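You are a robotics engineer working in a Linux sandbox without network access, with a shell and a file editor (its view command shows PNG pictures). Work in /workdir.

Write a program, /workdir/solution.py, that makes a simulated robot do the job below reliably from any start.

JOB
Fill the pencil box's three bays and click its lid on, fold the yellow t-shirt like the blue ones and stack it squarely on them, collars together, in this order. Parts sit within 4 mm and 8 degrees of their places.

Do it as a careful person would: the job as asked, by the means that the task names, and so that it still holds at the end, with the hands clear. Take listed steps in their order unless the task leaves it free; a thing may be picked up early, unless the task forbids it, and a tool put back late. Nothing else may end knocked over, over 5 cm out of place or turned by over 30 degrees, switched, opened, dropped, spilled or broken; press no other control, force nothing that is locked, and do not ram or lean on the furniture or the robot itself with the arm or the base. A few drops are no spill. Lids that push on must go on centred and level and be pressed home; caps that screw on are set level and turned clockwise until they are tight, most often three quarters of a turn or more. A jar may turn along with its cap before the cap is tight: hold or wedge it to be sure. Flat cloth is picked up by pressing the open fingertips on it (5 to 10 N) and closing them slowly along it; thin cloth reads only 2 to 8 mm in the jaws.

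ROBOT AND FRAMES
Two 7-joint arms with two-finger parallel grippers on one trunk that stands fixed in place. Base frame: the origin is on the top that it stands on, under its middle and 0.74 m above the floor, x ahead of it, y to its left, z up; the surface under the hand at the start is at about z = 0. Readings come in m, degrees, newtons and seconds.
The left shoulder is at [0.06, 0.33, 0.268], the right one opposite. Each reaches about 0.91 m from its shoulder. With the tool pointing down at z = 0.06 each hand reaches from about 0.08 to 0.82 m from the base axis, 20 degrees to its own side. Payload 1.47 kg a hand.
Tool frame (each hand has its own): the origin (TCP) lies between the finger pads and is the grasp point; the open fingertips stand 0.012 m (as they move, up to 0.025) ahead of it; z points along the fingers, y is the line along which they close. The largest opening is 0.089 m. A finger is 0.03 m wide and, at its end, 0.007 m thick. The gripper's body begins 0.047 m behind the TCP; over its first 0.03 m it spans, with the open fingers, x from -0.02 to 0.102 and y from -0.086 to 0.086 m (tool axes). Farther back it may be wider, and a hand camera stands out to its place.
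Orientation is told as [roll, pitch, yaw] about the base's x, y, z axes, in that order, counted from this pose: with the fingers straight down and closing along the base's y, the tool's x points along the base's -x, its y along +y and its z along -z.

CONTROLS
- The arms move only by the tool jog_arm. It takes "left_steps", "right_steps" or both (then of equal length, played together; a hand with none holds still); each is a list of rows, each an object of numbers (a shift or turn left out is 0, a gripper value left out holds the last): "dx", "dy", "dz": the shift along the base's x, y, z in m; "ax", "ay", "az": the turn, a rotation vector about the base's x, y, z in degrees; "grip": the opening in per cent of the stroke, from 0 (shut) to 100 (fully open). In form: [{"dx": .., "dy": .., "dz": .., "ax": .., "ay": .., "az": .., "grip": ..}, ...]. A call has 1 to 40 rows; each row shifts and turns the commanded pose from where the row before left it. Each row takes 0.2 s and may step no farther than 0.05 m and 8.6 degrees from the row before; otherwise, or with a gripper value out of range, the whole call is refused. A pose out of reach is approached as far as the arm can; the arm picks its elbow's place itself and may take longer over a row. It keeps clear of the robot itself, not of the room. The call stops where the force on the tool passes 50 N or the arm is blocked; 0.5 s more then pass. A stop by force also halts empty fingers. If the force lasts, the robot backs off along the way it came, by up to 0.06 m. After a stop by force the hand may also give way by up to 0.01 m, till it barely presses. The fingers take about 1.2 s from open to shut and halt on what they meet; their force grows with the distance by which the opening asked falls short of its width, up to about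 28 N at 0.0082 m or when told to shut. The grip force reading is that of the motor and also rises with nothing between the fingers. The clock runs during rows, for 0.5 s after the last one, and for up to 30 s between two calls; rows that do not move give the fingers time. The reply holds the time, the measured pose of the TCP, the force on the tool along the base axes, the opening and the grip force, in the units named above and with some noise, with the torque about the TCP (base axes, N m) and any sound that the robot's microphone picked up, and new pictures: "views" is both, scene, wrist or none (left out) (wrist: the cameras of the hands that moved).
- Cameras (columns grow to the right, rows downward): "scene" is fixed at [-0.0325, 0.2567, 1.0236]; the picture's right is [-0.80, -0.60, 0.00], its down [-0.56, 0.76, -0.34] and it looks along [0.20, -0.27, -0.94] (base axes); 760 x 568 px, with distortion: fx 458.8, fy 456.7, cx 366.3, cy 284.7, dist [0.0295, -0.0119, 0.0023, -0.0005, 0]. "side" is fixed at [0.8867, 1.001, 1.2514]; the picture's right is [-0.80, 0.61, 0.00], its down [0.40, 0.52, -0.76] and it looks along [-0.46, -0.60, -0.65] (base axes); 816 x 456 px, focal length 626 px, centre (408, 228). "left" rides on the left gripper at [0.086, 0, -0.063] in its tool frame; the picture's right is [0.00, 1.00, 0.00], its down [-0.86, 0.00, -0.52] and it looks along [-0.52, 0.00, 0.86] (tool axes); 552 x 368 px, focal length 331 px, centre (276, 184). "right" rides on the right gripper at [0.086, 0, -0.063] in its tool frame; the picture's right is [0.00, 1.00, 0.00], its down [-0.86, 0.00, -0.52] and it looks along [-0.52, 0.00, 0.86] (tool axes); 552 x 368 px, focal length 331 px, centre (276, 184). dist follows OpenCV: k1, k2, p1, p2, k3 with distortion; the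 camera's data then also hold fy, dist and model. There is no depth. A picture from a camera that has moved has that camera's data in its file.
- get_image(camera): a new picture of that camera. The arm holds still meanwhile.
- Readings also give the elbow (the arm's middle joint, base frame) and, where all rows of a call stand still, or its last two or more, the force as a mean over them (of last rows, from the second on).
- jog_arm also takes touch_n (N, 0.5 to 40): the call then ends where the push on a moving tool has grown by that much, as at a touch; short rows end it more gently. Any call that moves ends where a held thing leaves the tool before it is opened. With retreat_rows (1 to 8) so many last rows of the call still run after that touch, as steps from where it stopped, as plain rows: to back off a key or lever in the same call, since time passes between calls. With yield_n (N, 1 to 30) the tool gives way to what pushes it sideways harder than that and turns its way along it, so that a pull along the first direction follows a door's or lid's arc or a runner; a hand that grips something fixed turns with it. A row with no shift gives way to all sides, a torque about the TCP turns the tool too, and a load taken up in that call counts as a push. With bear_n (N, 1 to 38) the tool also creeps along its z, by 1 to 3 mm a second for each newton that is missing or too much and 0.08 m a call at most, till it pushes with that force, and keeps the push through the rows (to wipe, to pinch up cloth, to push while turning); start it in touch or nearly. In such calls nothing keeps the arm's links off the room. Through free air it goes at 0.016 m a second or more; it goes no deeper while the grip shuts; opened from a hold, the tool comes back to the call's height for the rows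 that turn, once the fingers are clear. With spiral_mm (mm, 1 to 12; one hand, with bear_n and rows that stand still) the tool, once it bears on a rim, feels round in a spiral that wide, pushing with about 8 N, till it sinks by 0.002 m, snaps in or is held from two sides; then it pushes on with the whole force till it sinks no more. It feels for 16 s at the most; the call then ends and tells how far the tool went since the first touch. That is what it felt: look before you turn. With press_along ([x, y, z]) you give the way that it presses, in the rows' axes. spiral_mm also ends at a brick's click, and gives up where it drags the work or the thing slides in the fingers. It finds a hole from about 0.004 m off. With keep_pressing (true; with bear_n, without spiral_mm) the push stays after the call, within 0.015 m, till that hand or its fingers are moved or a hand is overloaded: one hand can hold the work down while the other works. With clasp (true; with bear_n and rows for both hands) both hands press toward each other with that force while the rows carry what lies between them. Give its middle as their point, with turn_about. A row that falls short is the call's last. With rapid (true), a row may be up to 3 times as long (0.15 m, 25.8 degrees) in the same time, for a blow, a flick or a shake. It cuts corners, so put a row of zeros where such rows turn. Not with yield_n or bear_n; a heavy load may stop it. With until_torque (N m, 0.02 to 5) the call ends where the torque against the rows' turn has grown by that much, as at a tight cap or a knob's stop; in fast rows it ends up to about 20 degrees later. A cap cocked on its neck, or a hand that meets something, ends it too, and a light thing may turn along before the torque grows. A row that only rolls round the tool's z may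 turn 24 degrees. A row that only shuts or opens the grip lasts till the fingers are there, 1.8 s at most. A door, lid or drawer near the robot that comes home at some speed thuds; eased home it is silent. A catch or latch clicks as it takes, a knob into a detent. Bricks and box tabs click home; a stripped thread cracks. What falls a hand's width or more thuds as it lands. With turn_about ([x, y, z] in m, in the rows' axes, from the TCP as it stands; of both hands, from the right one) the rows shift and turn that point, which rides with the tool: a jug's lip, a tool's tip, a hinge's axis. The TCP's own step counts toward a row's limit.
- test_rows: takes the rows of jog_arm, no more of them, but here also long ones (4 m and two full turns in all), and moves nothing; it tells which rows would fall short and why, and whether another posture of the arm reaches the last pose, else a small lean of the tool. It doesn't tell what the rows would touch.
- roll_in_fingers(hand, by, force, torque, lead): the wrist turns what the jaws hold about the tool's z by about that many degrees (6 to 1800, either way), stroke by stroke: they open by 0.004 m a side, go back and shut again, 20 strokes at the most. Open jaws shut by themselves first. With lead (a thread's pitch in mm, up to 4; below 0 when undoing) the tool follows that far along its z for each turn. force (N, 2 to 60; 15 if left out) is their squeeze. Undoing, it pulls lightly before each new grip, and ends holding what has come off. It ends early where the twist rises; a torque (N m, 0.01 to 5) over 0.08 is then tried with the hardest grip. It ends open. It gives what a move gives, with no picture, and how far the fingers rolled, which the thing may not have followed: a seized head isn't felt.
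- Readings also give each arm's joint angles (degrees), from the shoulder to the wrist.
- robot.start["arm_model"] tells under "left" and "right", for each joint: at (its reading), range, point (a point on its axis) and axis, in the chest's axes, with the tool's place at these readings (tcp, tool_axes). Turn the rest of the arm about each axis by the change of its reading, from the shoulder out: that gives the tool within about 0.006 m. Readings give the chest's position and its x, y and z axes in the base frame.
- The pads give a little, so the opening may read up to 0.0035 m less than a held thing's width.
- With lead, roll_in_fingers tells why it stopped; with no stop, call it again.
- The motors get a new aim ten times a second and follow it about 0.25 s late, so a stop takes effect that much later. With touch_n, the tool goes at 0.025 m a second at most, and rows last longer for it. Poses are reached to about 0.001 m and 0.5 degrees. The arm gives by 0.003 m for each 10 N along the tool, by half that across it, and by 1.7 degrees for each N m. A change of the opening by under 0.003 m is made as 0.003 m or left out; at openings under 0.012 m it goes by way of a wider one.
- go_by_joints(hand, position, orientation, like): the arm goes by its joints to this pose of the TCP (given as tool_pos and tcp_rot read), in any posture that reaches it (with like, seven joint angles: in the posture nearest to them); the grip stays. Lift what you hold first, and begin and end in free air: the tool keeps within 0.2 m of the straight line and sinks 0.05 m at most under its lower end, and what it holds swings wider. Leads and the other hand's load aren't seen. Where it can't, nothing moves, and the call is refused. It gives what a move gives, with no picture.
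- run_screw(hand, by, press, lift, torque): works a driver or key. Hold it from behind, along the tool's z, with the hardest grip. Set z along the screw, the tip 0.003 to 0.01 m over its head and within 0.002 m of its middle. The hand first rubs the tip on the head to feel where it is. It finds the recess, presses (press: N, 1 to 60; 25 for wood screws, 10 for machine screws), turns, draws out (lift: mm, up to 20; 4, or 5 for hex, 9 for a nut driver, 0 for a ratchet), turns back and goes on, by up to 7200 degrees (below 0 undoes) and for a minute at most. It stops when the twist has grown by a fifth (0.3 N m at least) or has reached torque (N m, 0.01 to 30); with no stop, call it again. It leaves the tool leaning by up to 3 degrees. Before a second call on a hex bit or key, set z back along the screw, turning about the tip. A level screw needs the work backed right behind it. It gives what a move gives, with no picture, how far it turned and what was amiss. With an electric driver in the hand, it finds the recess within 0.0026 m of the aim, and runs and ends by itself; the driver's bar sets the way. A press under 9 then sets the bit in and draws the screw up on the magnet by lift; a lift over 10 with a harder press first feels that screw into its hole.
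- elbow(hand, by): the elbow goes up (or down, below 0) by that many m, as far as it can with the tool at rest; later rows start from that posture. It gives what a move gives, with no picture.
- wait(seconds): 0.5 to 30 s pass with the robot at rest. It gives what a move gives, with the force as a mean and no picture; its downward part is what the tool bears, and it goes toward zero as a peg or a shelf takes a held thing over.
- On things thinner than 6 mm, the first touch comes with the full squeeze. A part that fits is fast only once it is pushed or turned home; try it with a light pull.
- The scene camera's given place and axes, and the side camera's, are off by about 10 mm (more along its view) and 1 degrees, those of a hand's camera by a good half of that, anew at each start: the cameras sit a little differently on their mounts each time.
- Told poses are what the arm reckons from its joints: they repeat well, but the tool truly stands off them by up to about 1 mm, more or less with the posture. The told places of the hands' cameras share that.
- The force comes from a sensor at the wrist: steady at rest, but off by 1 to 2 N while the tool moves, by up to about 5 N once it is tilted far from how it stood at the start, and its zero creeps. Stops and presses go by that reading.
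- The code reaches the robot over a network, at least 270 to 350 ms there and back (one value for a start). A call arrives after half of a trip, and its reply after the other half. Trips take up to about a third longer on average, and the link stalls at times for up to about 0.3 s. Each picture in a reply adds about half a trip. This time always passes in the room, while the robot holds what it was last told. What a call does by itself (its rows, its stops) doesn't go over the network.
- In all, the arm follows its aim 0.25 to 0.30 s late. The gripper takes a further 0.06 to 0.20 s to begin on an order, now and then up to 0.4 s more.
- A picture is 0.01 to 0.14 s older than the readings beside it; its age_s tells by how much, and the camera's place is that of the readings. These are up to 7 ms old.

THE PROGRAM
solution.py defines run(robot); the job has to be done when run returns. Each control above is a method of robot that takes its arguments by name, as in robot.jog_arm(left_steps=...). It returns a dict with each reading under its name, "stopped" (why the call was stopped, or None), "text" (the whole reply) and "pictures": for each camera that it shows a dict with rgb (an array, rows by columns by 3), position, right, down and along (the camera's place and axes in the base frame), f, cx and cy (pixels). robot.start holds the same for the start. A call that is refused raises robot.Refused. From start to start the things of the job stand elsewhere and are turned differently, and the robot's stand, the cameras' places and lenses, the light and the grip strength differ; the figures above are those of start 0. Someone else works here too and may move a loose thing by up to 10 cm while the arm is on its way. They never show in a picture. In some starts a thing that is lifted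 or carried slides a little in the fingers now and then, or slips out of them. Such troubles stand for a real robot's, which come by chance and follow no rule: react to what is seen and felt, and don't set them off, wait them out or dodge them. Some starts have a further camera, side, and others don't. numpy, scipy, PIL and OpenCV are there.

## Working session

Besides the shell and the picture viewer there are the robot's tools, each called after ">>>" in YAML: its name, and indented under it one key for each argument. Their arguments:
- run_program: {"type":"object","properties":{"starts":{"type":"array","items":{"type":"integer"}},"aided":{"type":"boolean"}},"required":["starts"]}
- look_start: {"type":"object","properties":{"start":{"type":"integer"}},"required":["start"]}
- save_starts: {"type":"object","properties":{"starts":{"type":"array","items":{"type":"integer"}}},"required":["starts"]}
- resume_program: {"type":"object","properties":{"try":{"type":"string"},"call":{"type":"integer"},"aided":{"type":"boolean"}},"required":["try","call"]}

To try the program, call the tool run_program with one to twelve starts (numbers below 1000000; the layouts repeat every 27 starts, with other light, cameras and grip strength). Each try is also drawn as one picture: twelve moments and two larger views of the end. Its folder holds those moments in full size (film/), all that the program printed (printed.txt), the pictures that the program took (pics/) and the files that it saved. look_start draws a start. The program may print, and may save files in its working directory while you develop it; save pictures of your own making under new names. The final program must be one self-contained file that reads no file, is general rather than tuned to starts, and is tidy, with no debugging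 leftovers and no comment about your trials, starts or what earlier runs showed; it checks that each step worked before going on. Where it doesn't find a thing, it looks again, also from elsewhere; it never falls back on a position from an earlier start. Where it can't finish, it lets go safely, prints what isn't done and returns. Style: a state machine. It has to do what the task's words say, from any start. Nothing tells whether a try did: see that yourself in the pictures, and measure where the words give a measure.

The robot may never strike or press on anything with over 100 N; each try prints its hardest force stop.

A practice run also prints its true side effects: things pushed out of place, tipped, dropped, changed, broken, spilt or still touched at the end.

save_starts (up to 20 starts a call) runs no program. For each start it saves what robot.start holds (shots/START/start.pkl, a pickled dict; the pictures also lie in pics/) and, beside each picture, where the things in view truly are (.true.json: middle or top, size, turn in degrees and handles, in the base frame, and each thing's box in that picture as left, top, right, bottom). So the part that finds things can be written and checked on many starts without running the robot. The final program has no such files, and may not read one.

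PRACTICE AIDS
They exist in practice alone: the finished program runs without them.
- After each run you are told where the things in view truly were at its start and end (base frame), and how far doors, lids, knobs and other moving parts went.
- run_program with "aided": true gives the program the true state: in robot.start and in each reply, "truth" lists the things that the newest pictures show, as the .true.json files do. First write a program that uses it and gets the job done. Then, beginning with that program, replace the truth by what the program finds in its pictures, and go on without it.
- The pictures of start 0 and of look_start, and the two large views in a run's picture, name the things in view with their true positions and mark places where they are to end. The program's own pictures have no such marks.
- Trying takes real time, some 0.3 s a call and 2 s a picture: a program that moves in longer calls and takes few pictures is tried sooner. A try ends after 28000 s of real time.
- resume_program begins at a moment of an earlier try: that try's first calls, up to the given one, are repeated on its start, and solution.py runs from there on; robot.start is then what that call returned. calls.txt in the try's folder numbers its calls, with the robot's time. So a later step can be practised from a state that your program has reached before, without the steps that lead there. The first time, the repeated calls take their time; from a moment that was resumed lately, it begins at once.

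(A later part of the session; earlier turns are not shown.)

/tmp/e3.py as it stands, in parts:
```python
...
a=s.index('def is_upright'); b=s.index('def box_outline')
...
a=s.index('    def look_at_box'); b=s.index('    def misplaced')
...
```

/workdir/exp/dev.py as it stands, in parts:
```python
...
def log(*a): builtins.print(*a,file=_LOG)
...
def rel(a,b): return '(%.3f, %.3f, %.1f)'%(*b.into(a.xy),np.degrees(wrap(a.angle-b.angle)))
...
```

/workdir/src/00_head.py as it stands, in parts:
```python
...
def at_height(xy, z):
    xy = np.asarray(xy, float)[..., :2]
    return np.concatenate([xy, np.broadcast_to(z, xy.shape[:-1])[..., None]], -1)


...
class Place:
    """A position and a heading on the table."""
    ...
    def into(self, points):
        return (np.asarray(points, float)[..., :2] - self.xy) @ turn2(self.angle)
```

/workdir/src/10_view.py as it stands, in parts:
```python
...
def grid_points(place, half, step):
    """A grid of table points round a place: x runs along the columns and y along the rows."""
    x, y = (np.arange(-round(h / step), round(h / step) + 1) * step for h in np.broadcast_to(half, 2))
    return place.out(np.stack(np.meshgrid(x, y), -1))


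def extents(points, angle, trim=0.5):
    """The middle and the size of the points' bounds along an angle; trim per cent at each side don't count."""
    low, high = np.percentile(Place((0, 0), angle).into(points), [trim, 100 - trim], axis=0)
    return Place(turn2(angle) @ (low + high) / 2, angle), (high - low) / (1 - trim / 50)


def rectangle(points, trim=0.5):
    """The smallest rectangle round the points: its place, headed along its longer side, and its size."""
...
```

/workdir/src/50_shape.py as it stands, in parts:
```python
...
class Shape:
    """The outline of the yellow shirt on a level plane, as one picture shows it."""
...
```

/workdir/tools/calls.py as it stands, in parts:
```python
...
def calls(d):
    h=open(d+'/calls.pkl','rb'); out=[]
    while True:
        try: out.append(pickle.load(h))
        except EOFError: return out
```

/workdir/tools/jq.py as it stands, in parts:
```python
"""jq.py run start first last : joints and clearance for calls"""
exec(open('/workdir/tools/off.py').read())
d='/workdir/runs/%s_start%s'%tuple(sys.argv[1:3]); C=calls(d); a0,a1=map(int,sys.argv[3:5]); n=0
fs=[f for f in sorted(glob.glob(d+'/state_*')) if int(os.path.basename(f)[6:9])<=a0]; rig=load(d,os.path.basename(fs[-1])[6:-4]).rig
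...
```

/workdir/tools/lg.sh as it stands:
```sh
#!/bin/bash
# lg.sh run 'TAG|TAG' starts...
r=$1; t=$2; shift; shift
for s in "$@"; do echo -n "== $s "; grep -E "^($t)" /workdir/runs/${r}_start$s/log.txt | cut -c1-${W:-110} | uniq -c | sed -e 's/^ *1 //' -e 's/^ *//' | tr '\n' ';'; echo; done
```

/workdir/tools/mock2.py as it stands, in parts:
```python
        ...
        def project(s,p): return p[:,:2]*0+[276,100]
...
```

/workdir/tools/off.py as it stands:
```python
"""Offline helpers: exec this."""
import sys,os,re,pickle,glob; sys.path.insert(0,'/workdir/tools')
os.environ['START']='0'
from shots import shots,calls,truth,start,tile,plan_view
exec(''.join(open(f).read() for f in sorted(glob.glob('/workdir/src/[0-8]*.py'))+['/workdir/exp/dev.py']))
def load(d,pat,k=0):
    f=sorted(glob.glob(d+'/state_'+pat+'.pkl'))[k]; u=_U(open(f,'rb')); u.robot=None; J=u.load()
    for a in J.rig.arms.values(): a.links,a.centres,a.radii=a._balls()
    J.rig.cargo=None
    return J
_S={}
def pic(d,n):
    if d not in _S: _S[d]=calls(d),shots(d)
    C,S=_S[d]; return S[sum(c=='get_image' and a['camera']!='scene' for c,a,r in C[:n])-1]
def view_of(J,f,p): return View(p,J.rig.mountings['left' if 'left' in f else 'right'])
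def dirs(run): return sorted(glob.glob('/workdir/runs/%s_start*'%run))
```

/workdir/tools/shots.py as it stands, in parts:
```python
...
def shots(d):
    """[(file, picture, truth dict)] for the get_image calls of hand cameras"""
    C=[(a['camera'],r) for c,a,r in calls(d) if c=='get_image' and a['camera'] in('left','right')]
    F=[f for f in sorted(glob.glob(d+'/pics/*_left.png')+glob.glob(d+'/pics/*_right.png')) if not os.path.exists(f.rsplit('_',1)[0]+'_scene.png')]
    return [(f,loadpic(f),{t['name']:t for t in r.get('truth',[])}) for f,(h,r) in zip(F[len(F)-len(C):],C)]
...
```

```bash
cd /workdir && cat src/50_shape.py; cat > tools/ends.py <<'E'
"""ends.py out size cols run which starts... : last pictures (which: -1,-2 slanted, -3 top)"""
exec(open('/workdir/tools/off.py').read())
out,size,cols,run,which=sys.argv[1:6]; size=int(size); ims=[]
for s in sys.argv[6:]:
    d='/workdir/runs/%s_start%s'%(run,s); J=load(d,'*',-1); S=shots(d); n=open(d+'/log.txt').read().count('SLANT')
    for w in map(int,which.split(',')):
        f,p,_=S[w+2-n] if w==-3 else S[w]; v=view_of(J,f,p); pile=J.laundry.pile
        if w==-3:
            g=grid_points(Place(pile.xy,pile.angle-np.pi/2),0.16,0.32/size)[::-1][:size,:size]; uv=v.project(at_height(g,0.055).reshape(-1,3)).reshape(size,size,2).astype(np.float32)
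            im=cv2.remap(p['rgb'],uv[...,0],uv[...,1],cv2.INTER_CUBIC)
        else:
            c=v.project(at_height(pile.xy,0.045)[None])[0]; k=size/340; im=cv2.warpAffine(p['rgb'],np.array([[k,0,size/2-k*c[0]],[0,k,size/2-k*c[1]]]),(size,size),flags=cv2.INTER_CUBIC)
        im=np.clip(im*(200/np.percentile(im,97)),0,255).astype(np.uint8); cv2.putText(im,s,(3,14),0,0.5,(255,0,0),1); ims.append(im)
cols=int(cols); ims+=[ims[0]*0]*(-len(ims)%cols)
cv2.imwrite(out,np.vstack([np.hstack(ims[i:i+cols]) for i in range(0,len(ims),cols)])[...,::-1])
E
rm -f view/a.png; python3 tools/ends.py view/a.png 380 4 032 -3 1080 1083 1086 1087 1092 1093 1097 1098 1102 1103 1106; tools/lg.sh 032 'ONPILE|TUG' 1080 1083 1086 1087 1092 1093 1097 1098 1102 1103 1106
```

```text
# ---------------------------------------------------------------- seeing the shirts

# Half of the yellow shirt lying flat: x runs from the middle of the hem to the collar, y to the side.
HEM, ARMPIT, CUFF_LOW, CUFF, SHOULDER, COLLAR, NAPE = HALF_SHIRT = np.array(
    [(0, 0.157), (0.255, 0.157), (0.243, 0.198), (0.322, 0.254), (0.392, 0.135), (0.437, 0.052), (0.424, 0)])
SHIRT = np.vstack([HALF_SHIRT * [1, -1], HALF_SHIRT[-2::-1]])
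SIDES = np.array([1, -1])
PILE_SIZE, PILE_HEIGHT = np.array([0.229, 0.189]), 0.048


class Shape:
    """The outline of the yellow shirt on a level plane, as one picture shows it."""
    STEP = 0.0015

    def __init__(self, view, near, z):
        grid = grid_points(Place(near, 0), 0.45, self.STEP)
        mask = (view.sample(view.mask("shirt"), at_height(grid, z)) > 0.5).astype(np.uint8)
        mask = cv2.morphologyEx(cv2.morphologyEx(mask, cv2.MORPH_OPEN, disc(2)), cv2.MORPH_CLOSE, disc(3))
        outlines = cv2.findContours(mask, cv2.RETR_EXTERNAL, cv2.CHAIN_APPROX_NONE)[0]
        outline = max(outlines, key=cv2.contourArea, default=None)
        if outline is None or cv2.contourArea(outline) * self.STEP ** 2 < 0.012:
            raise Setback("the yellow shirt is not in view")
        self.view, self.origin = view, grid[0, 0]
        self.mask = cv2.drawContours(0 * mask, [outline], 0, 1, -1)
        self.points = grid[self.mask > 0]
        self.edge = self.origin + outline[:, 0] * self.STEP
        self.middle, self.area = self.points.mean(0), len(self.points) * self.STEP ** 2
        self.whole = (picture_margin(view.project(at_height(self.edge, z)), 18) < 2).mean() < 0.02

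    def covers(self, points):
        cells = np.clip(np.round((points - self.origin) / self.STEP).astype(int), 0, len(self.mask) - 1)
        return self.mask[cells[..., 1], cells[..., 0]] > 0

    def tip(self, frame, direction, near=(0, 0), within=np.inf):
        """The farthest point of the outline along a direction, among those near a point; all in a frame."""
        edge = frame.into(self.edge)
        return edge[np.argmax(edge @ direction - 100 * np.maximum(np.linalg.norm(edge - near, axis=1) - within, 0))]

    def flanks(self, frame, first, last):
        """Where the outline runs on the left and on the right of the frame's axis, between two distances along it."""
        x, y = frame.into(self.edge).T
        return np.percentile(np.r_[y[(x > first) & (x < last)], 0.0], [75, 25])

    def collar(self, frame):
        return np.array([self.tip(frame, (1, 0.1 * side), COLLAR * (1, side), 0.05) for side in SIDES])

    def hem_corner(self, frame, side):
        """Where to take hold of a corner of the hem."""
        return self.tip(frame, (-1, side)) + (0.014, -side * 0.015)

    def cuff_corner(self, frame, side):
        """Where to take hold of a sleeve."""
        cuff, cloth = self.tip(frame, (0.25, side), CUFF * (1, side), 0.13), frame.into(self.points)
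        return cuff + unit(cloth[np.linalg.norm(cloth - cuff, axis=1) < 0.03].mean(0) - cuff) * 0.019

    def shoulder_corner(self, frame, side):
        """Where to take hold of a shoulder once the sides are folded in."""
        return self.tip(frame, (1, side * 2.0)) - (0.012, side * 0.014)

    def body(self, frame):
        """The frame of the spread shirt, from its sides and hem, starting at a rough one."""
        left, right = (frame.out(self.tip(frame, (-1, side * 0.6))) for side in SIDES)
        frame = Place((left + right) / 2, angle_of(left - right) - np.pi / 2)
        for _ in range(2):
            x, y = frame.into(self.edge).T
            sides = [(x > 0.04) & (x < 0.2) & (np.abs(side * y - HEM[1]) < 0.04) for side in SIDES]
            hem = (np.abs(x) < 0.06) & (np.abs(y) < 0.11)
            if min(part.sum() for part in (*sides, hem)) < 40:
                break
            slope, offset = np.mean([np.polyfit(x[side], y[side], 1) for side in sides], 0)
            frame = Place(frame.out((np.median(x[hem]), offset)), frame.angle + np.arctan(slope))
        return frame

    def is_spread(self, frame):
        """Whether the shirt's lower half lies open."""
        filled = self.covers(grid_points(Place(frame.out((0.11, 0)), frame.angle), (0.08, 0.12), 0.01)).mean()
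        return filled > 0.93 and abs(np.ptp(self.flanks(frame, 0.03, 0.13)) - 2 * HEM[1]) < 0.04

    def is_flat(self, frame):
        """Whether the collar and both shoulders lie out too."""
        return self.collar(frame)[:, 0].min() > 0.412 and self.covers(frame.out([(0.388, 0.1), (0.388, -0.1)])).all()

    def aligned(self, frame):
        """The frame from the middle of the hem to that of the collar, starting at a rough one; sides may be folded in."""
        flanks = self.flanks(frame, 0.03, 0.13)
        unfolded = flanks * SIDES > 0.13
        offset = (flanks - SIDES * 0.155)[unfolded].mean() if unfolded.any() else flanks.mean()
        x, y = frame.into(self.edge).T
        hem = frame.out((np.percentile(x[np.abs(y - offset) < 0.06], 22), offset))
        return Place(hem, angle_of(frame.out(self.collar(frame).mean(0)) - hem))

    def packet(self, frame):
        """The frame at the middle of the folded shirt, headed toward the collar as a rough one is, and its size."""
        angle = frame.angle + wrap(rectangle(self.points)[0].angle - frame.angle, np.pi / 2)
        frame, size = extents(self.points, angle)
        x, y = frame.into(self.edge).T
        flanks = [(np.abs(x / size[0] + 0.07) < 0.32) & (y * side > 0) for side in SIDES]
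        spine = (np.abs(y / size[1]) < 0.36) & (x < 0)
        slopes = [np.polyfit(x[part], y[part], 1)[0] for part in flanks] + [-np.polyfit(y[spine], x[spine], 1)[0]]
        frame, size = extents(self.points, angle + np.clip(np.mean(slopes), -0.2, 0.2))
        return Place(frame.out((0, frame.into(self.middle)[1])), frame.angle), size

    def corners(self, radius=0.022):
        """The outline's sharp points, each as a place that is headed into the cloth."""
        rim = heading(np.radians(np.arange(0, 360, 4))).T
        inside = np.mean([self.covers(self.edge[:, None] + rim * radius * f) for f in (0.5, 0.75, 1)], 0)
        share = ndimage.gaussian_filter1d(inside.mean(1), 1, mode="wrap")
        sharp = (share == ndimage.minimum_filter1d(share, 21, mode="wrap")) & (share < 0.38)
        return [Place(point, angle_of(weights @ rim)) for point, weights in zip(self.edge[sharp], inside[sharp])]


def blue_cloth(view, near):
    """The points of the biggest blue patch at the height of the pile's top; none if there is only a speck."""
    patches = view.blobs("blue", PILE_HEIGHT - 0.006, near, 0.33, 0.0015, 0.02)
    return patches[0] if patches and len(patches[0]) > 1500 else None


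def pile_place(points):
    """The pile of blue shirts, headed toward its collars: the end whose corners slope away. None if it doesn't show whole."""
    place, size = rectangle(points, 0.3)
    if np.abs(size - PILE_SIZE + 0.015).max() > 0.02:
        return None
    x, y = place.into(points).T
    in_corner = (np.abs(x) > size[0] / 2 - 0.025) & (np.abs(y) > size[1] / 2 - 0.03)
    return Place(place.xy, place.angle + np.pi * (x[in_corner].sum() > 0))
== 1080 ONPILE 0.005 (0.002, 0.002, 1.5) [0.218 0.177];
== 1083 ONPILE 0.001 (-0.001, -0.000, 0.2) [0.221 0.177];
== 1086 ONPILE 0.011 (0.000, -0.006, -2.7) [0.22  0.194];
== 1087 ONPILE 0.008 (-0.002, 0.003, 2.5) [0.219 0.184];
== 1092 ONPILE 0.016 (0.002, -0.004, -5.6) [0.221 0.189];
== 1093 ONPILE 0.021 (0.009, -0.005, -6.6) [0.22  0.195];TUG [-0.088  0.05 ] [-0.103  0.044];ONPILE 0.005 (-0.004, -0.002, 0.4) [0.214 0.199];
== 1097 ONPILE 0.043 (0.003, -0.016, -13.0) [0.22  0.195];TUG [0.059 0.075] [0.034 0.101];ONPILE 0.008 (0.001, 0.006, -1.5) [0.218 0.2  ];
== 1098 ONPILE 0.007 (0.001, -0.004, -1.6) [0.22  0.183];
== 1102 ONPILE 0.016 (0.001, 0.008, 4.0) [0.223 0.177];
== 1103 ONPILE 0.004 (0.002, 0.002, 1.3) [0.22  0.179];
== 1106 ONPILE 0.024 (0.003, -0.011, -6.5) [0.218 0.192];TUG [0.058 0.074] [0.045 0.09 ];ONPILE 0.024 (0.003, -0.012, -6.3) [0.217 0.191];TUG [0.058 0.073] [0.045 0.091];ONPILE 0.024 (0.003, -0.012, -5.8) [0.214 0.19 ];TUG [0.057 0.073] [0.044 0.091];ONPILE 0.024 (0.003, -0.012, -5.8) [0.214 0.191];TUG [0.057 0.073] [0.044 0.091];ONPILE 0.024 (0.003, -0.012, -5.8) [0.214 0.19 ];TUG [0.057 0.073] [0.044 0.091];
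```

View /workdir/view/a.png

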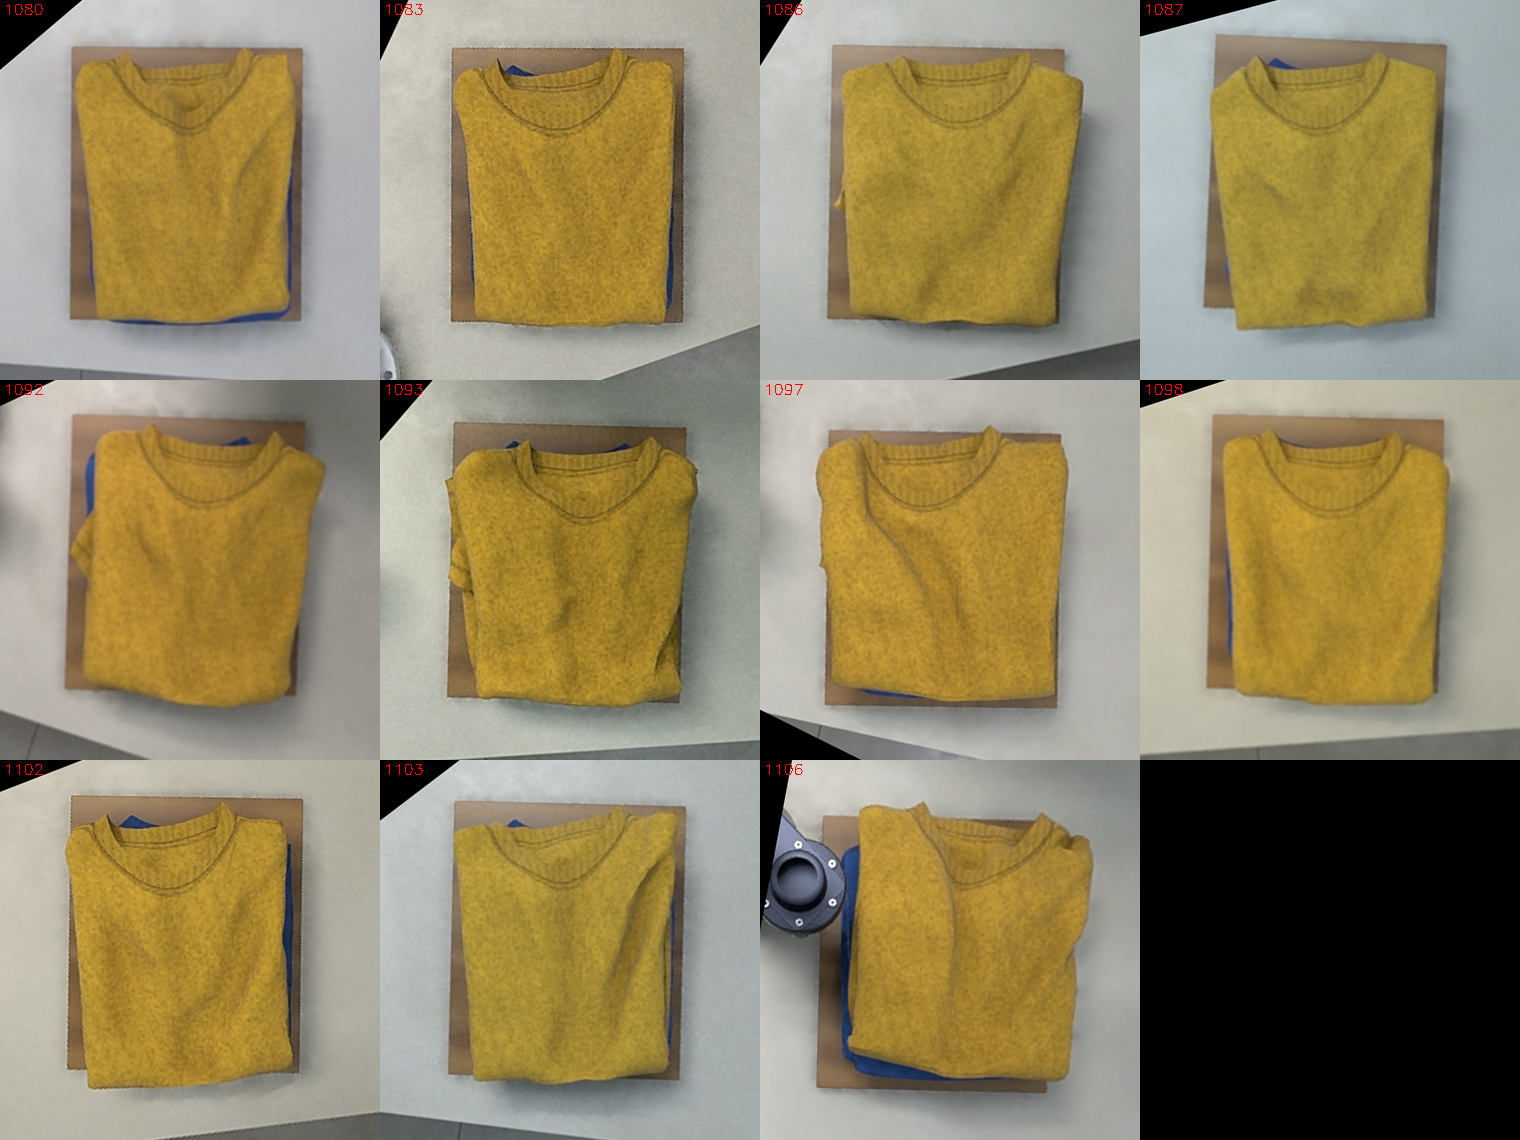

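```bash
cd /workdir && rm -f view/a.png; python3 tools/ends.py view/a.png 380 4 032 -2,-1 1080 1086 1103 1092 1093 1097
```

```text
(no output)
```

View /workdir/view/a.png

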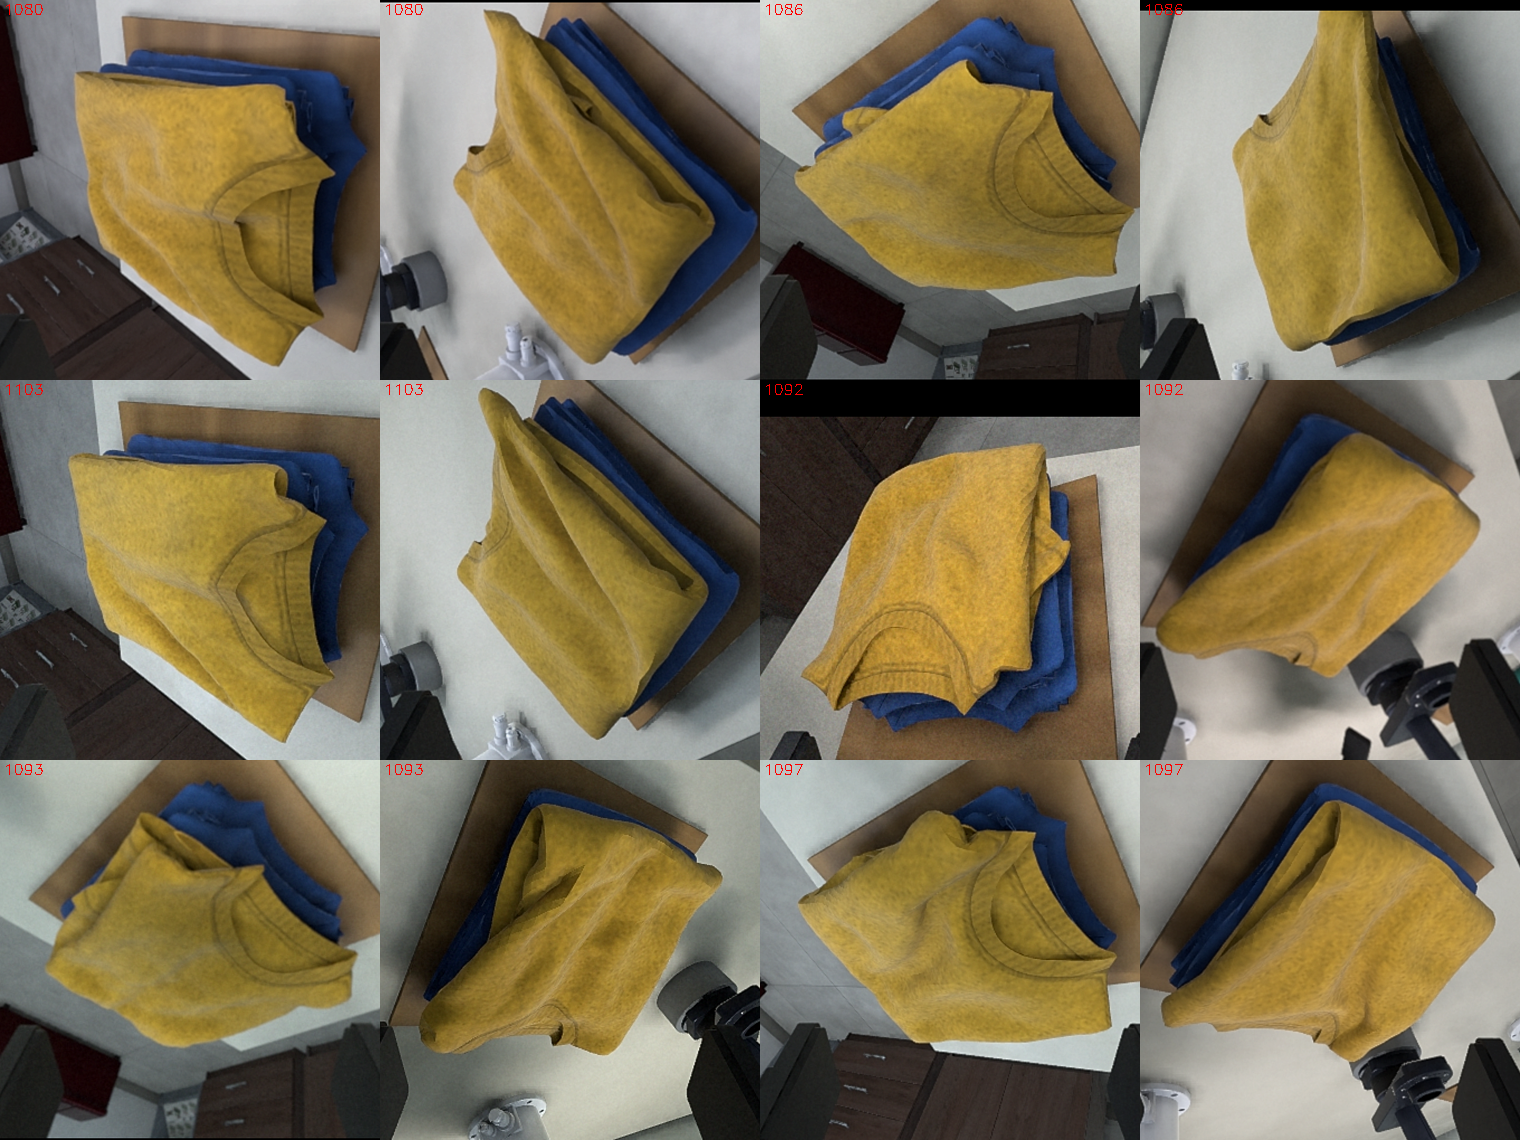

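```bash
cd /workdir && cat tools/onpile.py; python3 tools/onpile.py 024 $(ls -d runs/024_start* | sed 's/.*start//' | tr '\n' ' '); python3 - <<'E'
exec(open('/workdir/tools/off.py').read())
d=dirs('024')[0]; C=calls(d)
for t in [r for c,a,r in C if r.get('truth')][-1]['truth']:
    if 'shirt' in t['name']: print(t)
E
```

```text
import sys; sys.path.insert(0,'/workdir/tools')
from shots import *
np.set_printoptions(precision=0,suppress=True,linewidth=200)
for s in sys.argv[2:]:
    C=calls(f'/workdir/runs/{sys.argv[1]}_start{s}'); P=[]
    for c,a,r in C:
        for t in r.get('truth') or []:
            if t['name']=='folded t-shirt' and t['centre'][2]>0.03: P.append(t)
            if t['name']=='yellow t-shirt': Y=t
    p=P[-1]; a=np.radians(p['yaw']+90); R=np.array([[np.cos(a),-np.sin(a)],[np.sin(a),np.cos(a)]]); f=lambda x:(((np.array(x)[...,:2]-p['centre'][:2])@R)*1000).round().astype(int).tolist()
    print(s,'pile0',f(P[0]['centre']),P[0]['yaw']-p['yaw'],'mid',f(Y['centre']),'neck',f(Y['neck']),'corners',sorted(f(Y['corners']),key=lambda c:(c[0]>0,c[1]>0)),'top',Y['top_z'])
18 pile0 [1, 0] 0.0 mid [-5, 2] neck [101, 5] corners [[-105, -84], [-100, 80], [100, -86], [91, 102]] top 0.083
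19 pile0 [1, 0] 0.0 mid [0, 6] neck [104, 24] corners [[-92, -82], [-100, 79], [100, -70], [92, 113]] top 0.088
{'name': 'yellow t-shirt', 'centre': [-0.258, 0.534, 0.061], 'corners': [[-0.239, 0.664, 0.058], [-0.395, 0.531, 0.077], [-0.265, 0.395, 0.06], [-0.135, 0.537, 0.06]], 'top_z': 0.083, 'own_corners': [[-0.31, 0.456, 0.057], [-0.374, 0.553, 0.051], [-0.272, 0.554, 0.055], [-0.227, 0.497, 0.057]], 'lies_open': 0.27, 'neck': [-0.336, 0.462, 0.052]}
{'name': 'folded t-shirt', 'centre': [-0.263, 0.532, 0.037], 'size': [0.189, 0.229, 0.021], 'yaw': 131.0, 'tilt': 0, 'foot_top_z': [0.027, 0.048]}
{'name': 'folded t-shirt', 'centre': [-0.271, 0.525, 0.016], 'size': [0.189, 0.229, 0.021], 'yaw': 128.0, 'tilt': 0, 'foot_top_z': [0.004, 0.028]}
{'name': 'shirt board', 'centre': [-0.265, 0.524, 0.003], 'size': [0.22, 0.26, 0.006], 'yaw': 130.0, 'tilt': 0, 'foot_top_z': [0.0, 0.006]}Traceback (most recent call last):
  File "/workdir/tools/onpile.py", line 10, in <module>
    p=P[-1]; a=np.radians(p['yaw']+90); R=np.array([[np.cos(a),-np.sin(a)],[np.sin(a),np.cos(a)]]); f=lambda x:(((np.array(x)[...,:2]-p['centre'][:2])@R)*1000).round().astype(int).tolist()
      ~^^^^
IndexError: list index out of range
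```

```bash
cd /workdir && cat tools/stage.py; rm -f view/a.png; python3 tools/stage.py view/a.png 250 6 032 SIDE:0:0.28:0.004,HALF:0:0.24:0.008,PACKET:0:0.16:0.012,PACKET:1:0.16:0.012,ONPILE:0:0.16:0.055,ONPILE:-1:0.16:0.055 1092 1093 1097 1106 1086 1083
```

```text
"""stage.py out size cols run 'TAG:index:half:z,...' starts : the picture taken just before the log line TAG"""
import sys,re; sys.path.insert(0,'/workdir/tools')
from shots import *
out,size,cols,run,tags=sys.argv[1],int(sys.argv[2]),int(sys.argv[3]),sys.argv[4],sys.argv[5].split(',')
ims=[]
for s in sys.argv[6:]:
    d=f'/workdir/runs/{run}_start{s}'; S=shots(d); C=calls(d); hand=[a['camera'] in('left','right') for c,a,r in C if c=='get_image']
    marks=[];n=-1;g=0
    for l in open(d+'/log.txt'):
        if 'get_image real' in l: n+=hand[g]; g+=1
        elif re.match('[A-Z]+',l): marks.append((l.split()[0],n))
    a=np.radians(135 if truth(int(s)%27)['pencil box lid']['yaw']>0 else -135)
    for t in tags:
        tag,i,half,z=t.split(':')
        try: f,p,T=S[[n for m,n in marks if m==tag][int(i)]]; y=T['yellow t-shirt']
        except (IndexError,KeyError): ims.append(np.zeros((size,size,3),np.uint8)); continue
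        c=np.mean(y['corners'],0)[:2]*0.5+0.5*np.array(y['centre'][:2])
        im,px=plan_view(p,c,a,float(half),size,float(z))
        cv2.putText(im,'%s %s top %.3f'%(s,os.path.basename(f)[:5],y['top_z']),(2,12),0,.45,(0,0,255),1); ims.append(im)
tile(ims,cols,out)
```

View /workdir/view/a.png

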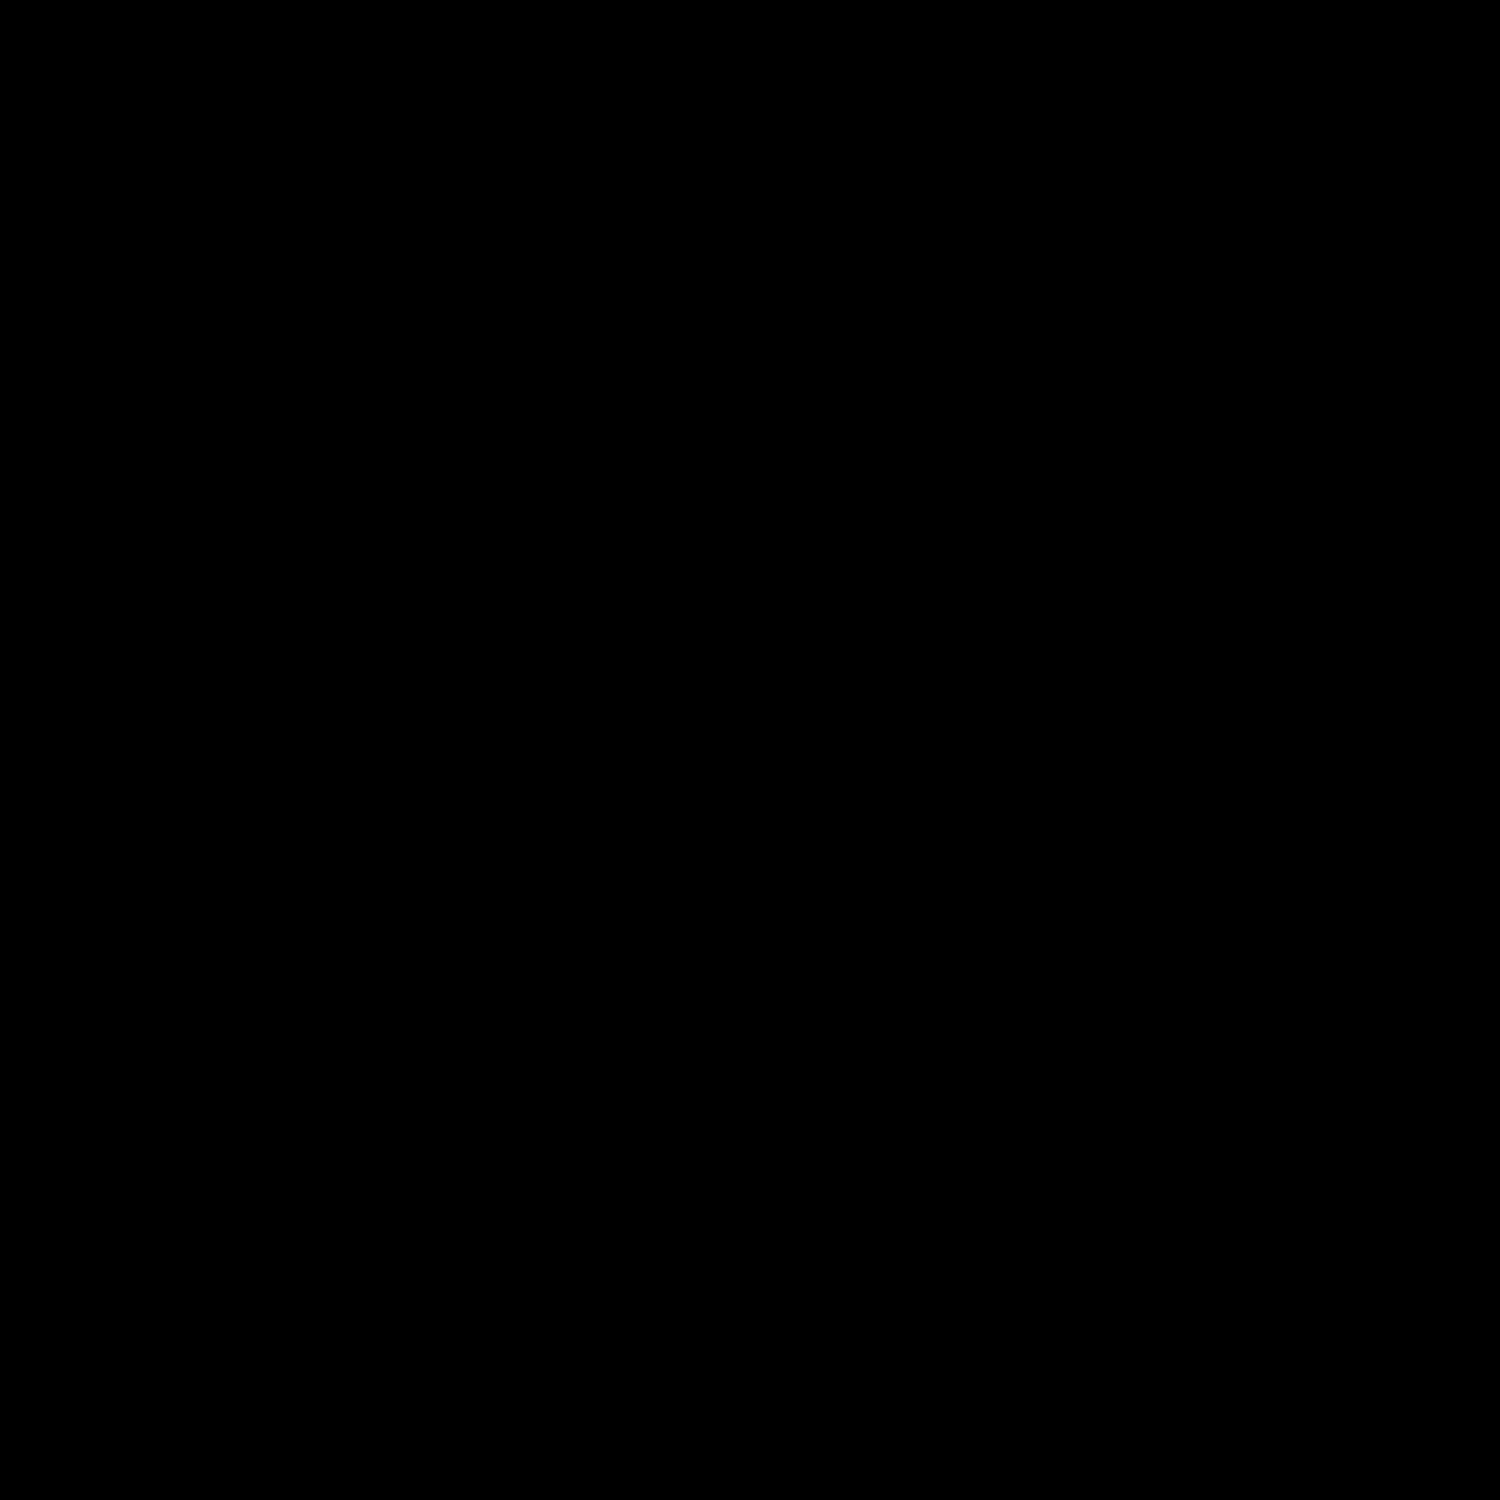

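```bash
cd /workdir && cat > tools/stage2.py <<'E'
"""stage2.py out size cols 'TAG:index:half:z,...' run_start... : the picture taken just before the log line TAG (no truth needed)"""
exec(open('/workdir/tools/off.py').read())
out,size,cols,tags=sys.argv[1],int(sys.argv[2]),int(sys.argv[3]),sys.argv[4].split(',')
ims=[]
for s in sys.argv[5:]:
    d='/workdir/runs/%s_start%s'%tuple(s.split('_')); S=shots(d); C=calls(d); hand=[a['camera'] in('left','right') for c,a,r in C if c=='get_image']
    marks=[];n=-1;g=0;st=None
    for l in open(d+'/log.txt'):
        if 'get_image real' in l: n+=hand[g]; g+=1
        elif l.startswith('STATE'): w=l.split(); st='%03d_%s'%(int(w[4]),w[1])
        elif re.match('[A-Z]+',l): marks.append((l.split()[0],n,st))
    for t in tags:
        tag,i,half,z=t.split(':'); half,z=float(half),float(z)
        try: _,n,st=[m for m in marks if m[0]==tag][int(i)]; f,p,T=S[n]; J=load(d,st)
        except (IndexError,KeyError): ims.append(np.zeros((size,size,3),np.uint8)); continue
        v=view_of(J,f,p); fr=J.laundry.frame; c=J.laundry.pile.xy if tag=='ONPILE' else extents(Shape(v,fr.xy,z).points,fr.angle)[0].xy
        G=grid_points(Place(c,fr.angle-np.pi/2),half,2*half/size)[::-1][:size,:size]; uv=v.project(at_height(G,z).reshape(-1,3)).reshape(size,size,2).astype(np.float32)
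        im=cv2.remap(p['rgb'],uv[...,0],uv[...,1],cv2.INTER_CUBIC); im=np.clip(im*(200/np.percentile(im,97)),0,255).astype(np.uint8)
        if tag=='ONPILE': k=size/2/half; cv2.rectangle(im,(int(size/2-k*.0945),int(size/2-k*.1145)),(int(size/2+k*.0945),int(size/2+k*.1145)),(0,0,255),1)
        cv2.putText(im,s+' '+tag,(2,12),0,.4,(255,0,0),1); ims.append(im)
ims+=[ims[0]*0]*(-len(ims)%cols)
cv2.imwrite(out,np.vstack([np.hstack(ims[i:i+cols]) for i in range(0,len(ims),cols)])[...,::-1])
E
rm -f view/a.png; python3 tools/stage2.py view/a.png 250 6 SIDE:0:0.28:0.004,SIDE:-1:0.28:0.004,HALF:0:0.24:0.008,PACKET:0:0.16:0.012,PACKET:1:0.16:0.012,ONPILE:0:0.16:0.06 032_{1092,1093,1097,1106,1086,1083}
```

```text
(no output)
```

View /workdir/view/a.png

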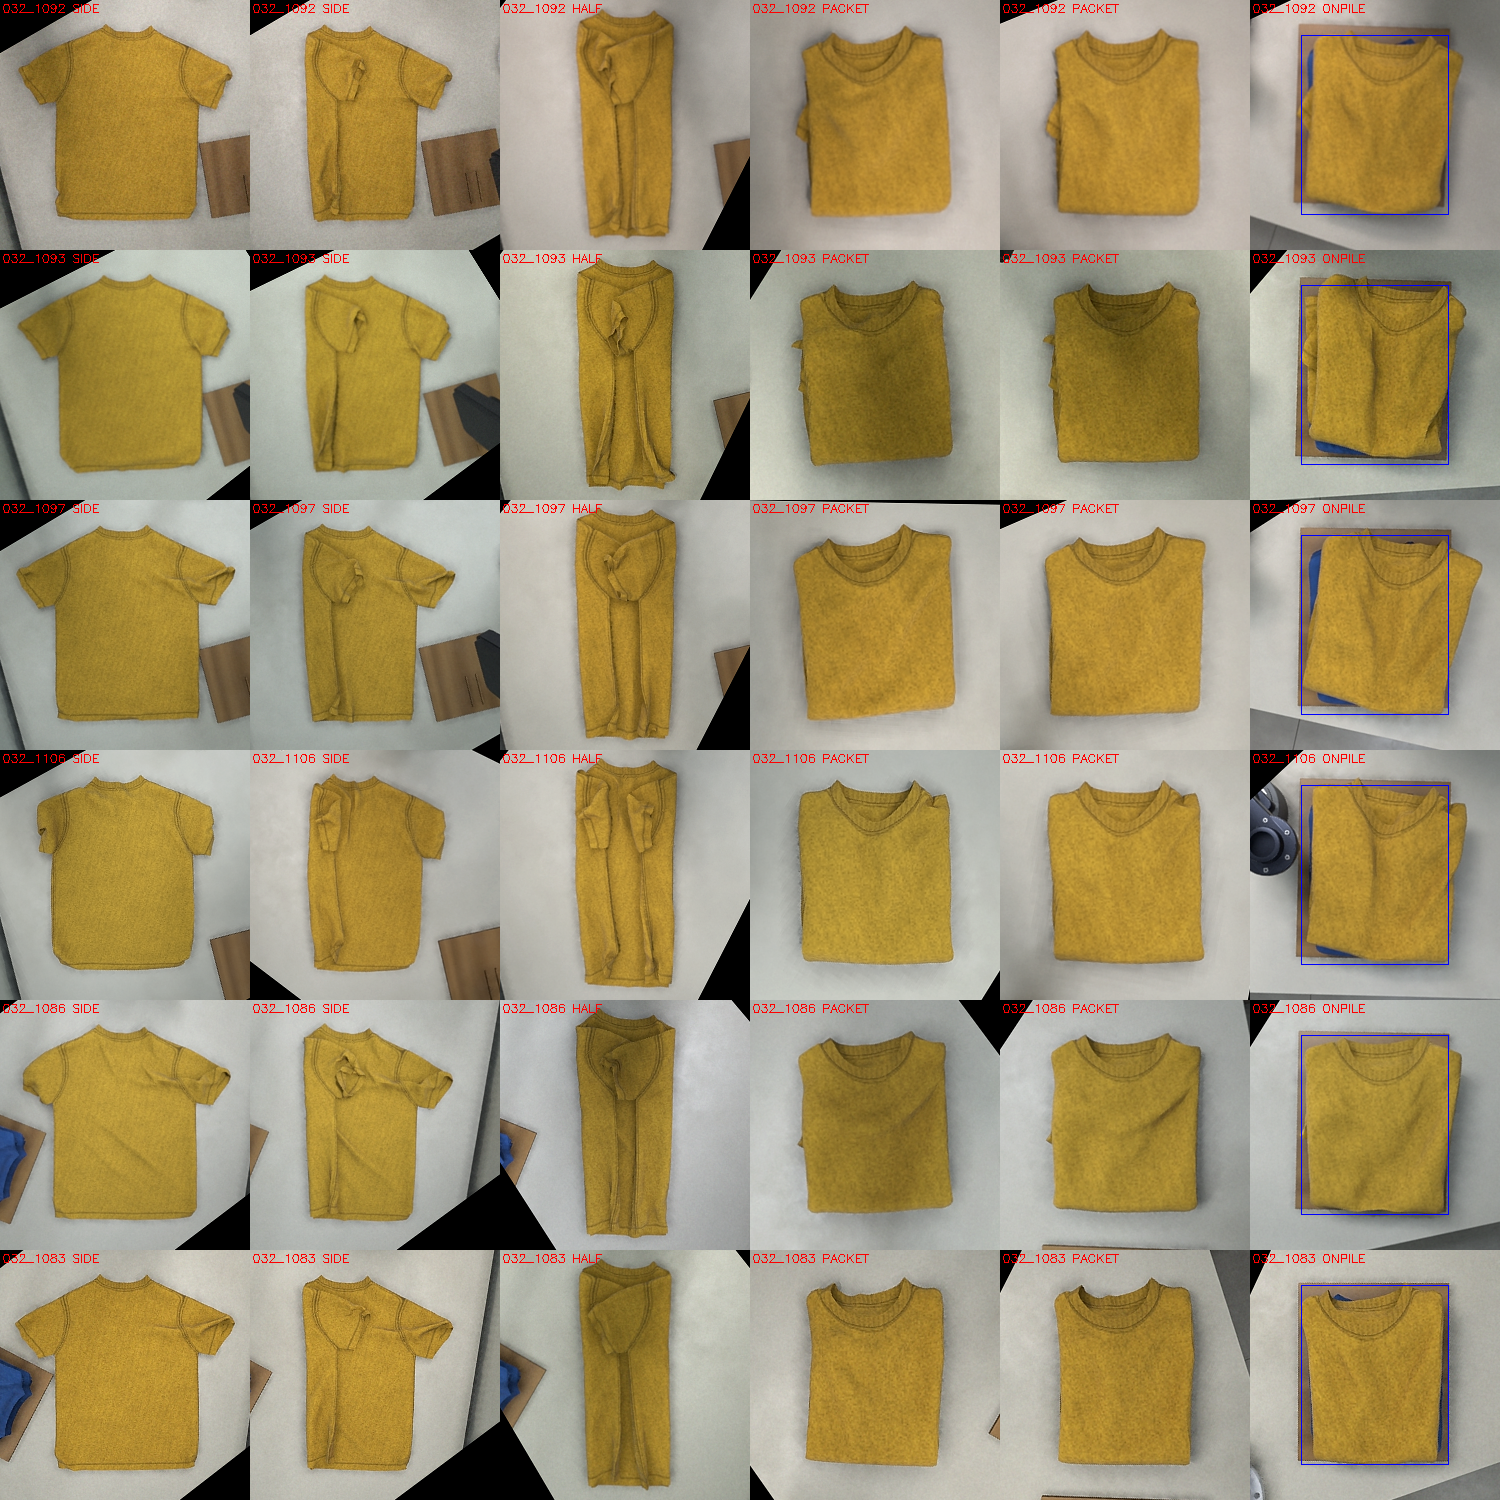

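```bash
cd /workdir && for s in 1092 1093 1097 1106 1086 1083 1080; do echo "== $s"; awk '/STATE fold_sides 1/{f=1} f' runs/032_start$s/log.txt | grep -E "^(PLANS|STATE (fold|stack|square_up 1))" | sed 's/STATE //; s/PLANS //; s/ t [0-9.]*$//' | tr '\n' ';' | cut -c1-900; echo; done; cat > /tmp/g.py <<'E'
exec(open('/workdir/tools/off.py').read())
for s in (1092,1093,1097,1106,1083):
    J=load('/workdir/runs/032_start%d'%s,'*_stack'); L=J.laundry; p=L.pile
    print(s,'frame',rel(L.frame,p),'gate',L.gate and rel(L.gate,p),'mast',p.into((0,0)),'rcol',p.into((0.06,-0.33)),'lcol',p.into((0.06,0.33)),'bench',rel(L.bench,p))
E
python3 /tmp/g.py
```

```text
== 1092
fold_sides 1 call 219 real 1719;[('l', 0.9, 0, [12, 14, 25, 31, 31, 31]), ('r', 0.6, 0, [0, 9, 22, 36, 36, 28])];fold_sides 2 call 230 real 1976;[('l', 0.2, 0, [0, 9, 22, 36, 32, 32]), ('r', 0.1, 0, [0, 9, 22, 36, 36, 36])];fold_sides 3 call 244 real 2160;fold_half 1 call 248 real 2171;[('r', 0.7, 0, [12, 12, 20, 30, 20, 12]), ('l', 1.8, 0, [36, 36, 39, 45, 45, 47])];[('r', 0.0, 0, [0, 0])];stack 1 call 288 real 2632;[('r', 1.7, 0, [12, 12, 17, 7, 45, 45, 45, 30])];square_up 1 call 296 real 2847;

== 1093
fold_sides 1 call 259 real 1951;[('l', 0.8, 0, [11, 14, 25, 31, 31, 31]), ('r', 0.4, 0, [0, 9, 22, 36, 36, 28])];fold_sides 2 call 271 real 2206;[('l', 0.2, 0, [0, 9, 22, 36, 33, 33]), ('r', 0.1, 0, [0, 9, 22, 36, 36, 36])];fold_sides 3 call 284 real 2456;fold_half 1 call 288 real 2469;[('r', 0.7, 0, [12, 12, 20, 30, 20, 12]), ('l', 2.5, 0, [35, 46, 39, 42, 45, 47])];fold_sides 4 call 304 real 2699;fold_half 2 call 308 real 2713;[('r', 0.6, 0, [12, 12, 20, 30, 20, 11]), ('l', 2.3, 0, [36, 36, 39, 45, 45, 47])];[('r', 0.1, 0, [0, 0])];stack 1 call 347 real 3158;[('r', 1.4, 0, [12, 12, 17, 9, 45, 45, 45, 45])];square_up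 1 call 355 real 3316;[('r', 0.1, 0, [0, 0, 0])];

== 1097
fold_sides 1 call 305 real 2091;[('l', 1.9, 0, [23, 25, 32, 37, 32, 35]), ('r', 1.2, -33, [0, 9, 22, 36, 41, 32])];fold_sides 2 call 316 real 2320;[('l', 0.3, 0, [0, 9, 22, 32, 32, 32]), ('r', 0.2, 0, [0, 9, 22, 36, 36, 36])];fold_sides 3 call 330 real 2577;fold_half 1 call 334 real 2589;[('r', 0.7, 0, [12, 12, 20, 30, 18, 12]), ('l', 1.9, 0, [36, 36, 39, 45, 45, 47])];[('r', 0.1, 0, [0, 0])];stack 1 call 375 real 3024;[('r', 1.9, 0, [12, 12, 17, 6, 45, 45, 45, 30])];square_up 1 call 383 real 3196;[('r', 0.4, 0, [0, 17, 17])];

== 1106
fold_sides 1 call 231 real 2085;[('l', 0.8, 0, [12, 14, 25, 37, 30, 38]), ('r', 0.1, 0, [0, 9, 22, 36, 36, 36])];fold_sides 2 call 242 real 2352;[('l', 0.2, 0, [0, 9, 22, 33, 33, 33]), ('r', 0.1, 0, [0, 9, 22, 36, 36, 36])];fold_sides 3 call 254 real 2532;fold_half 1 call 258 real 2544;[('r', 2.4, 0, [23, 32, 30, 26, 23, 17]), ('l', 0.3, 0, [12, 12, 17, 30, 36, 36])];[('l', 0.1, 0, [0, 0])];stack 1 call 296 real 2953;[('r', 2.3, 0, [12, 12, 17, 5, 32, 45, 45, 30])];square_up 1 call 304 real 3109;

== 1086
fold_sides 1 call 263 real 1845;[('l', 0.4, 0, [0, 9, 22, 36, 33, 33]), ('r', 5.6, 0, [0, 9, 9, 3, 17, 17])];fold_sides 2 call 283 real 2130;[('l', 2.2, 0, [23, 25, 28, 46, 46, 46]), ('r', 5.4, 16, [23, 27, 31, 32, 32, 17])];fold_sides 3 call 298 real 2404;fold_half 1 call 302 real 2417;[('l', 0.4, 0, [12, 12, 20, 30, 30, 20]), ('r', 3.1, 0, [23, 23, 29, 24, 32, 46])];[('l', 0.1, 0, [0, 0])];stack 1 call 332 real 2836;[('l', 0.3, 0, [0, 17, 42, 42, 42, 42])];square_up 1 call 343 real 3002;

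== 1083
fold_sides 1 call 253 real 2130;[('l', 0.3, 0, [0, 9, 22, 36, 32, 32]), ('r', 8.0, 16, [0, 9, 0, 17, 32, 32])];fold_sides 2 call 266 real 2369;[('l', 2.3, 0, [23, 25, 32, 29, 29, 29]), ('r', 8.2, 32, [24, 24, 24, 47, 18, 0])];fold_sides 3 call 282 real 2630;fold_half 1 call 287 real 2646;[('l', 0.3, 0, [12, 12, 20, 30, 36, 36]), ('r', 4.6, 0, [36, 39, 39, 36, 32, 47])];[('l', 0.1, 0, [0, 0])];stack 1 call 319 real 3029;[('l', 0.5, 0, [0, 17, 42, 60, 51, 42])];square_up 1 call 330 real 3183;

== 1080
fold_sides 1 call 404 real 2399;[('l', 0.8, 0, [0, 9, 22, 36, 33, 18]), ('r', 7.4, 16, [0, 9, 0, 17, 32, 32])];fold_sides 2 call 417 real 2660;[('l', 2.2, 0, [23, 25, 28, 46, 46, 46]), ('r', 7.6, 32, [23, 29, 37, 37, 33, 33])];fold_sides 3 call 435 real 2904;fold_half 1 call 439 real 2917;[('l', 0.6, 0, [12, 12, 20, 30, 36, 20]), ('r', 4.1, 0, [35, 39, 39, 36, 32, 46])];[('l', 0.1, 0, [0, 0])];stack 1 call 468 real 3207;[('l', 0.3, 0, [0, 17, 42, 42, 42, 42])];square_up 1 call 479 real 3359;

1092 frame (0.439, 0.256, 37.3) gate (0.244, 0.111, 36.8) mast [0.158 0.227] rcol [ 0.359 -0.042] lcol [0.064 0.549] bench (0.125, 0.968, -108.3)
1093 frame (0.317, 0.421, 60.5) gate (0.194, 0.213, 59.1) mast [0.07  0.287] rcol [0.358 0.115] lcol [-0.139  0.55 ] bench (-0.233, 0.962, -86.3)
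1097 frame (0.435, 0.292, 43.0) gate (0.257, 0.129, 42.8) mast [0.159 0.235] rcol [ 0.387 -0.011] lcol [0.033 0.545] bench (0.050, 0.965, -102.5)
1106 frame (0.349, 0.288, 54.8) gate (0.209, 0.094, 53.8) mast [0.093 0.179] rcol [ 0.363 -0.019] lcol [-0.091  0.46 ] bench (-0.152, 0.978, -91.5)
1083 frame (0.298, 0.007, 1.0) gate None mast [0.019 0.499] rcol [0.109 0.822] lcol [-0.178  0.227] bench (-0.487, 0.841, -70.5)
```

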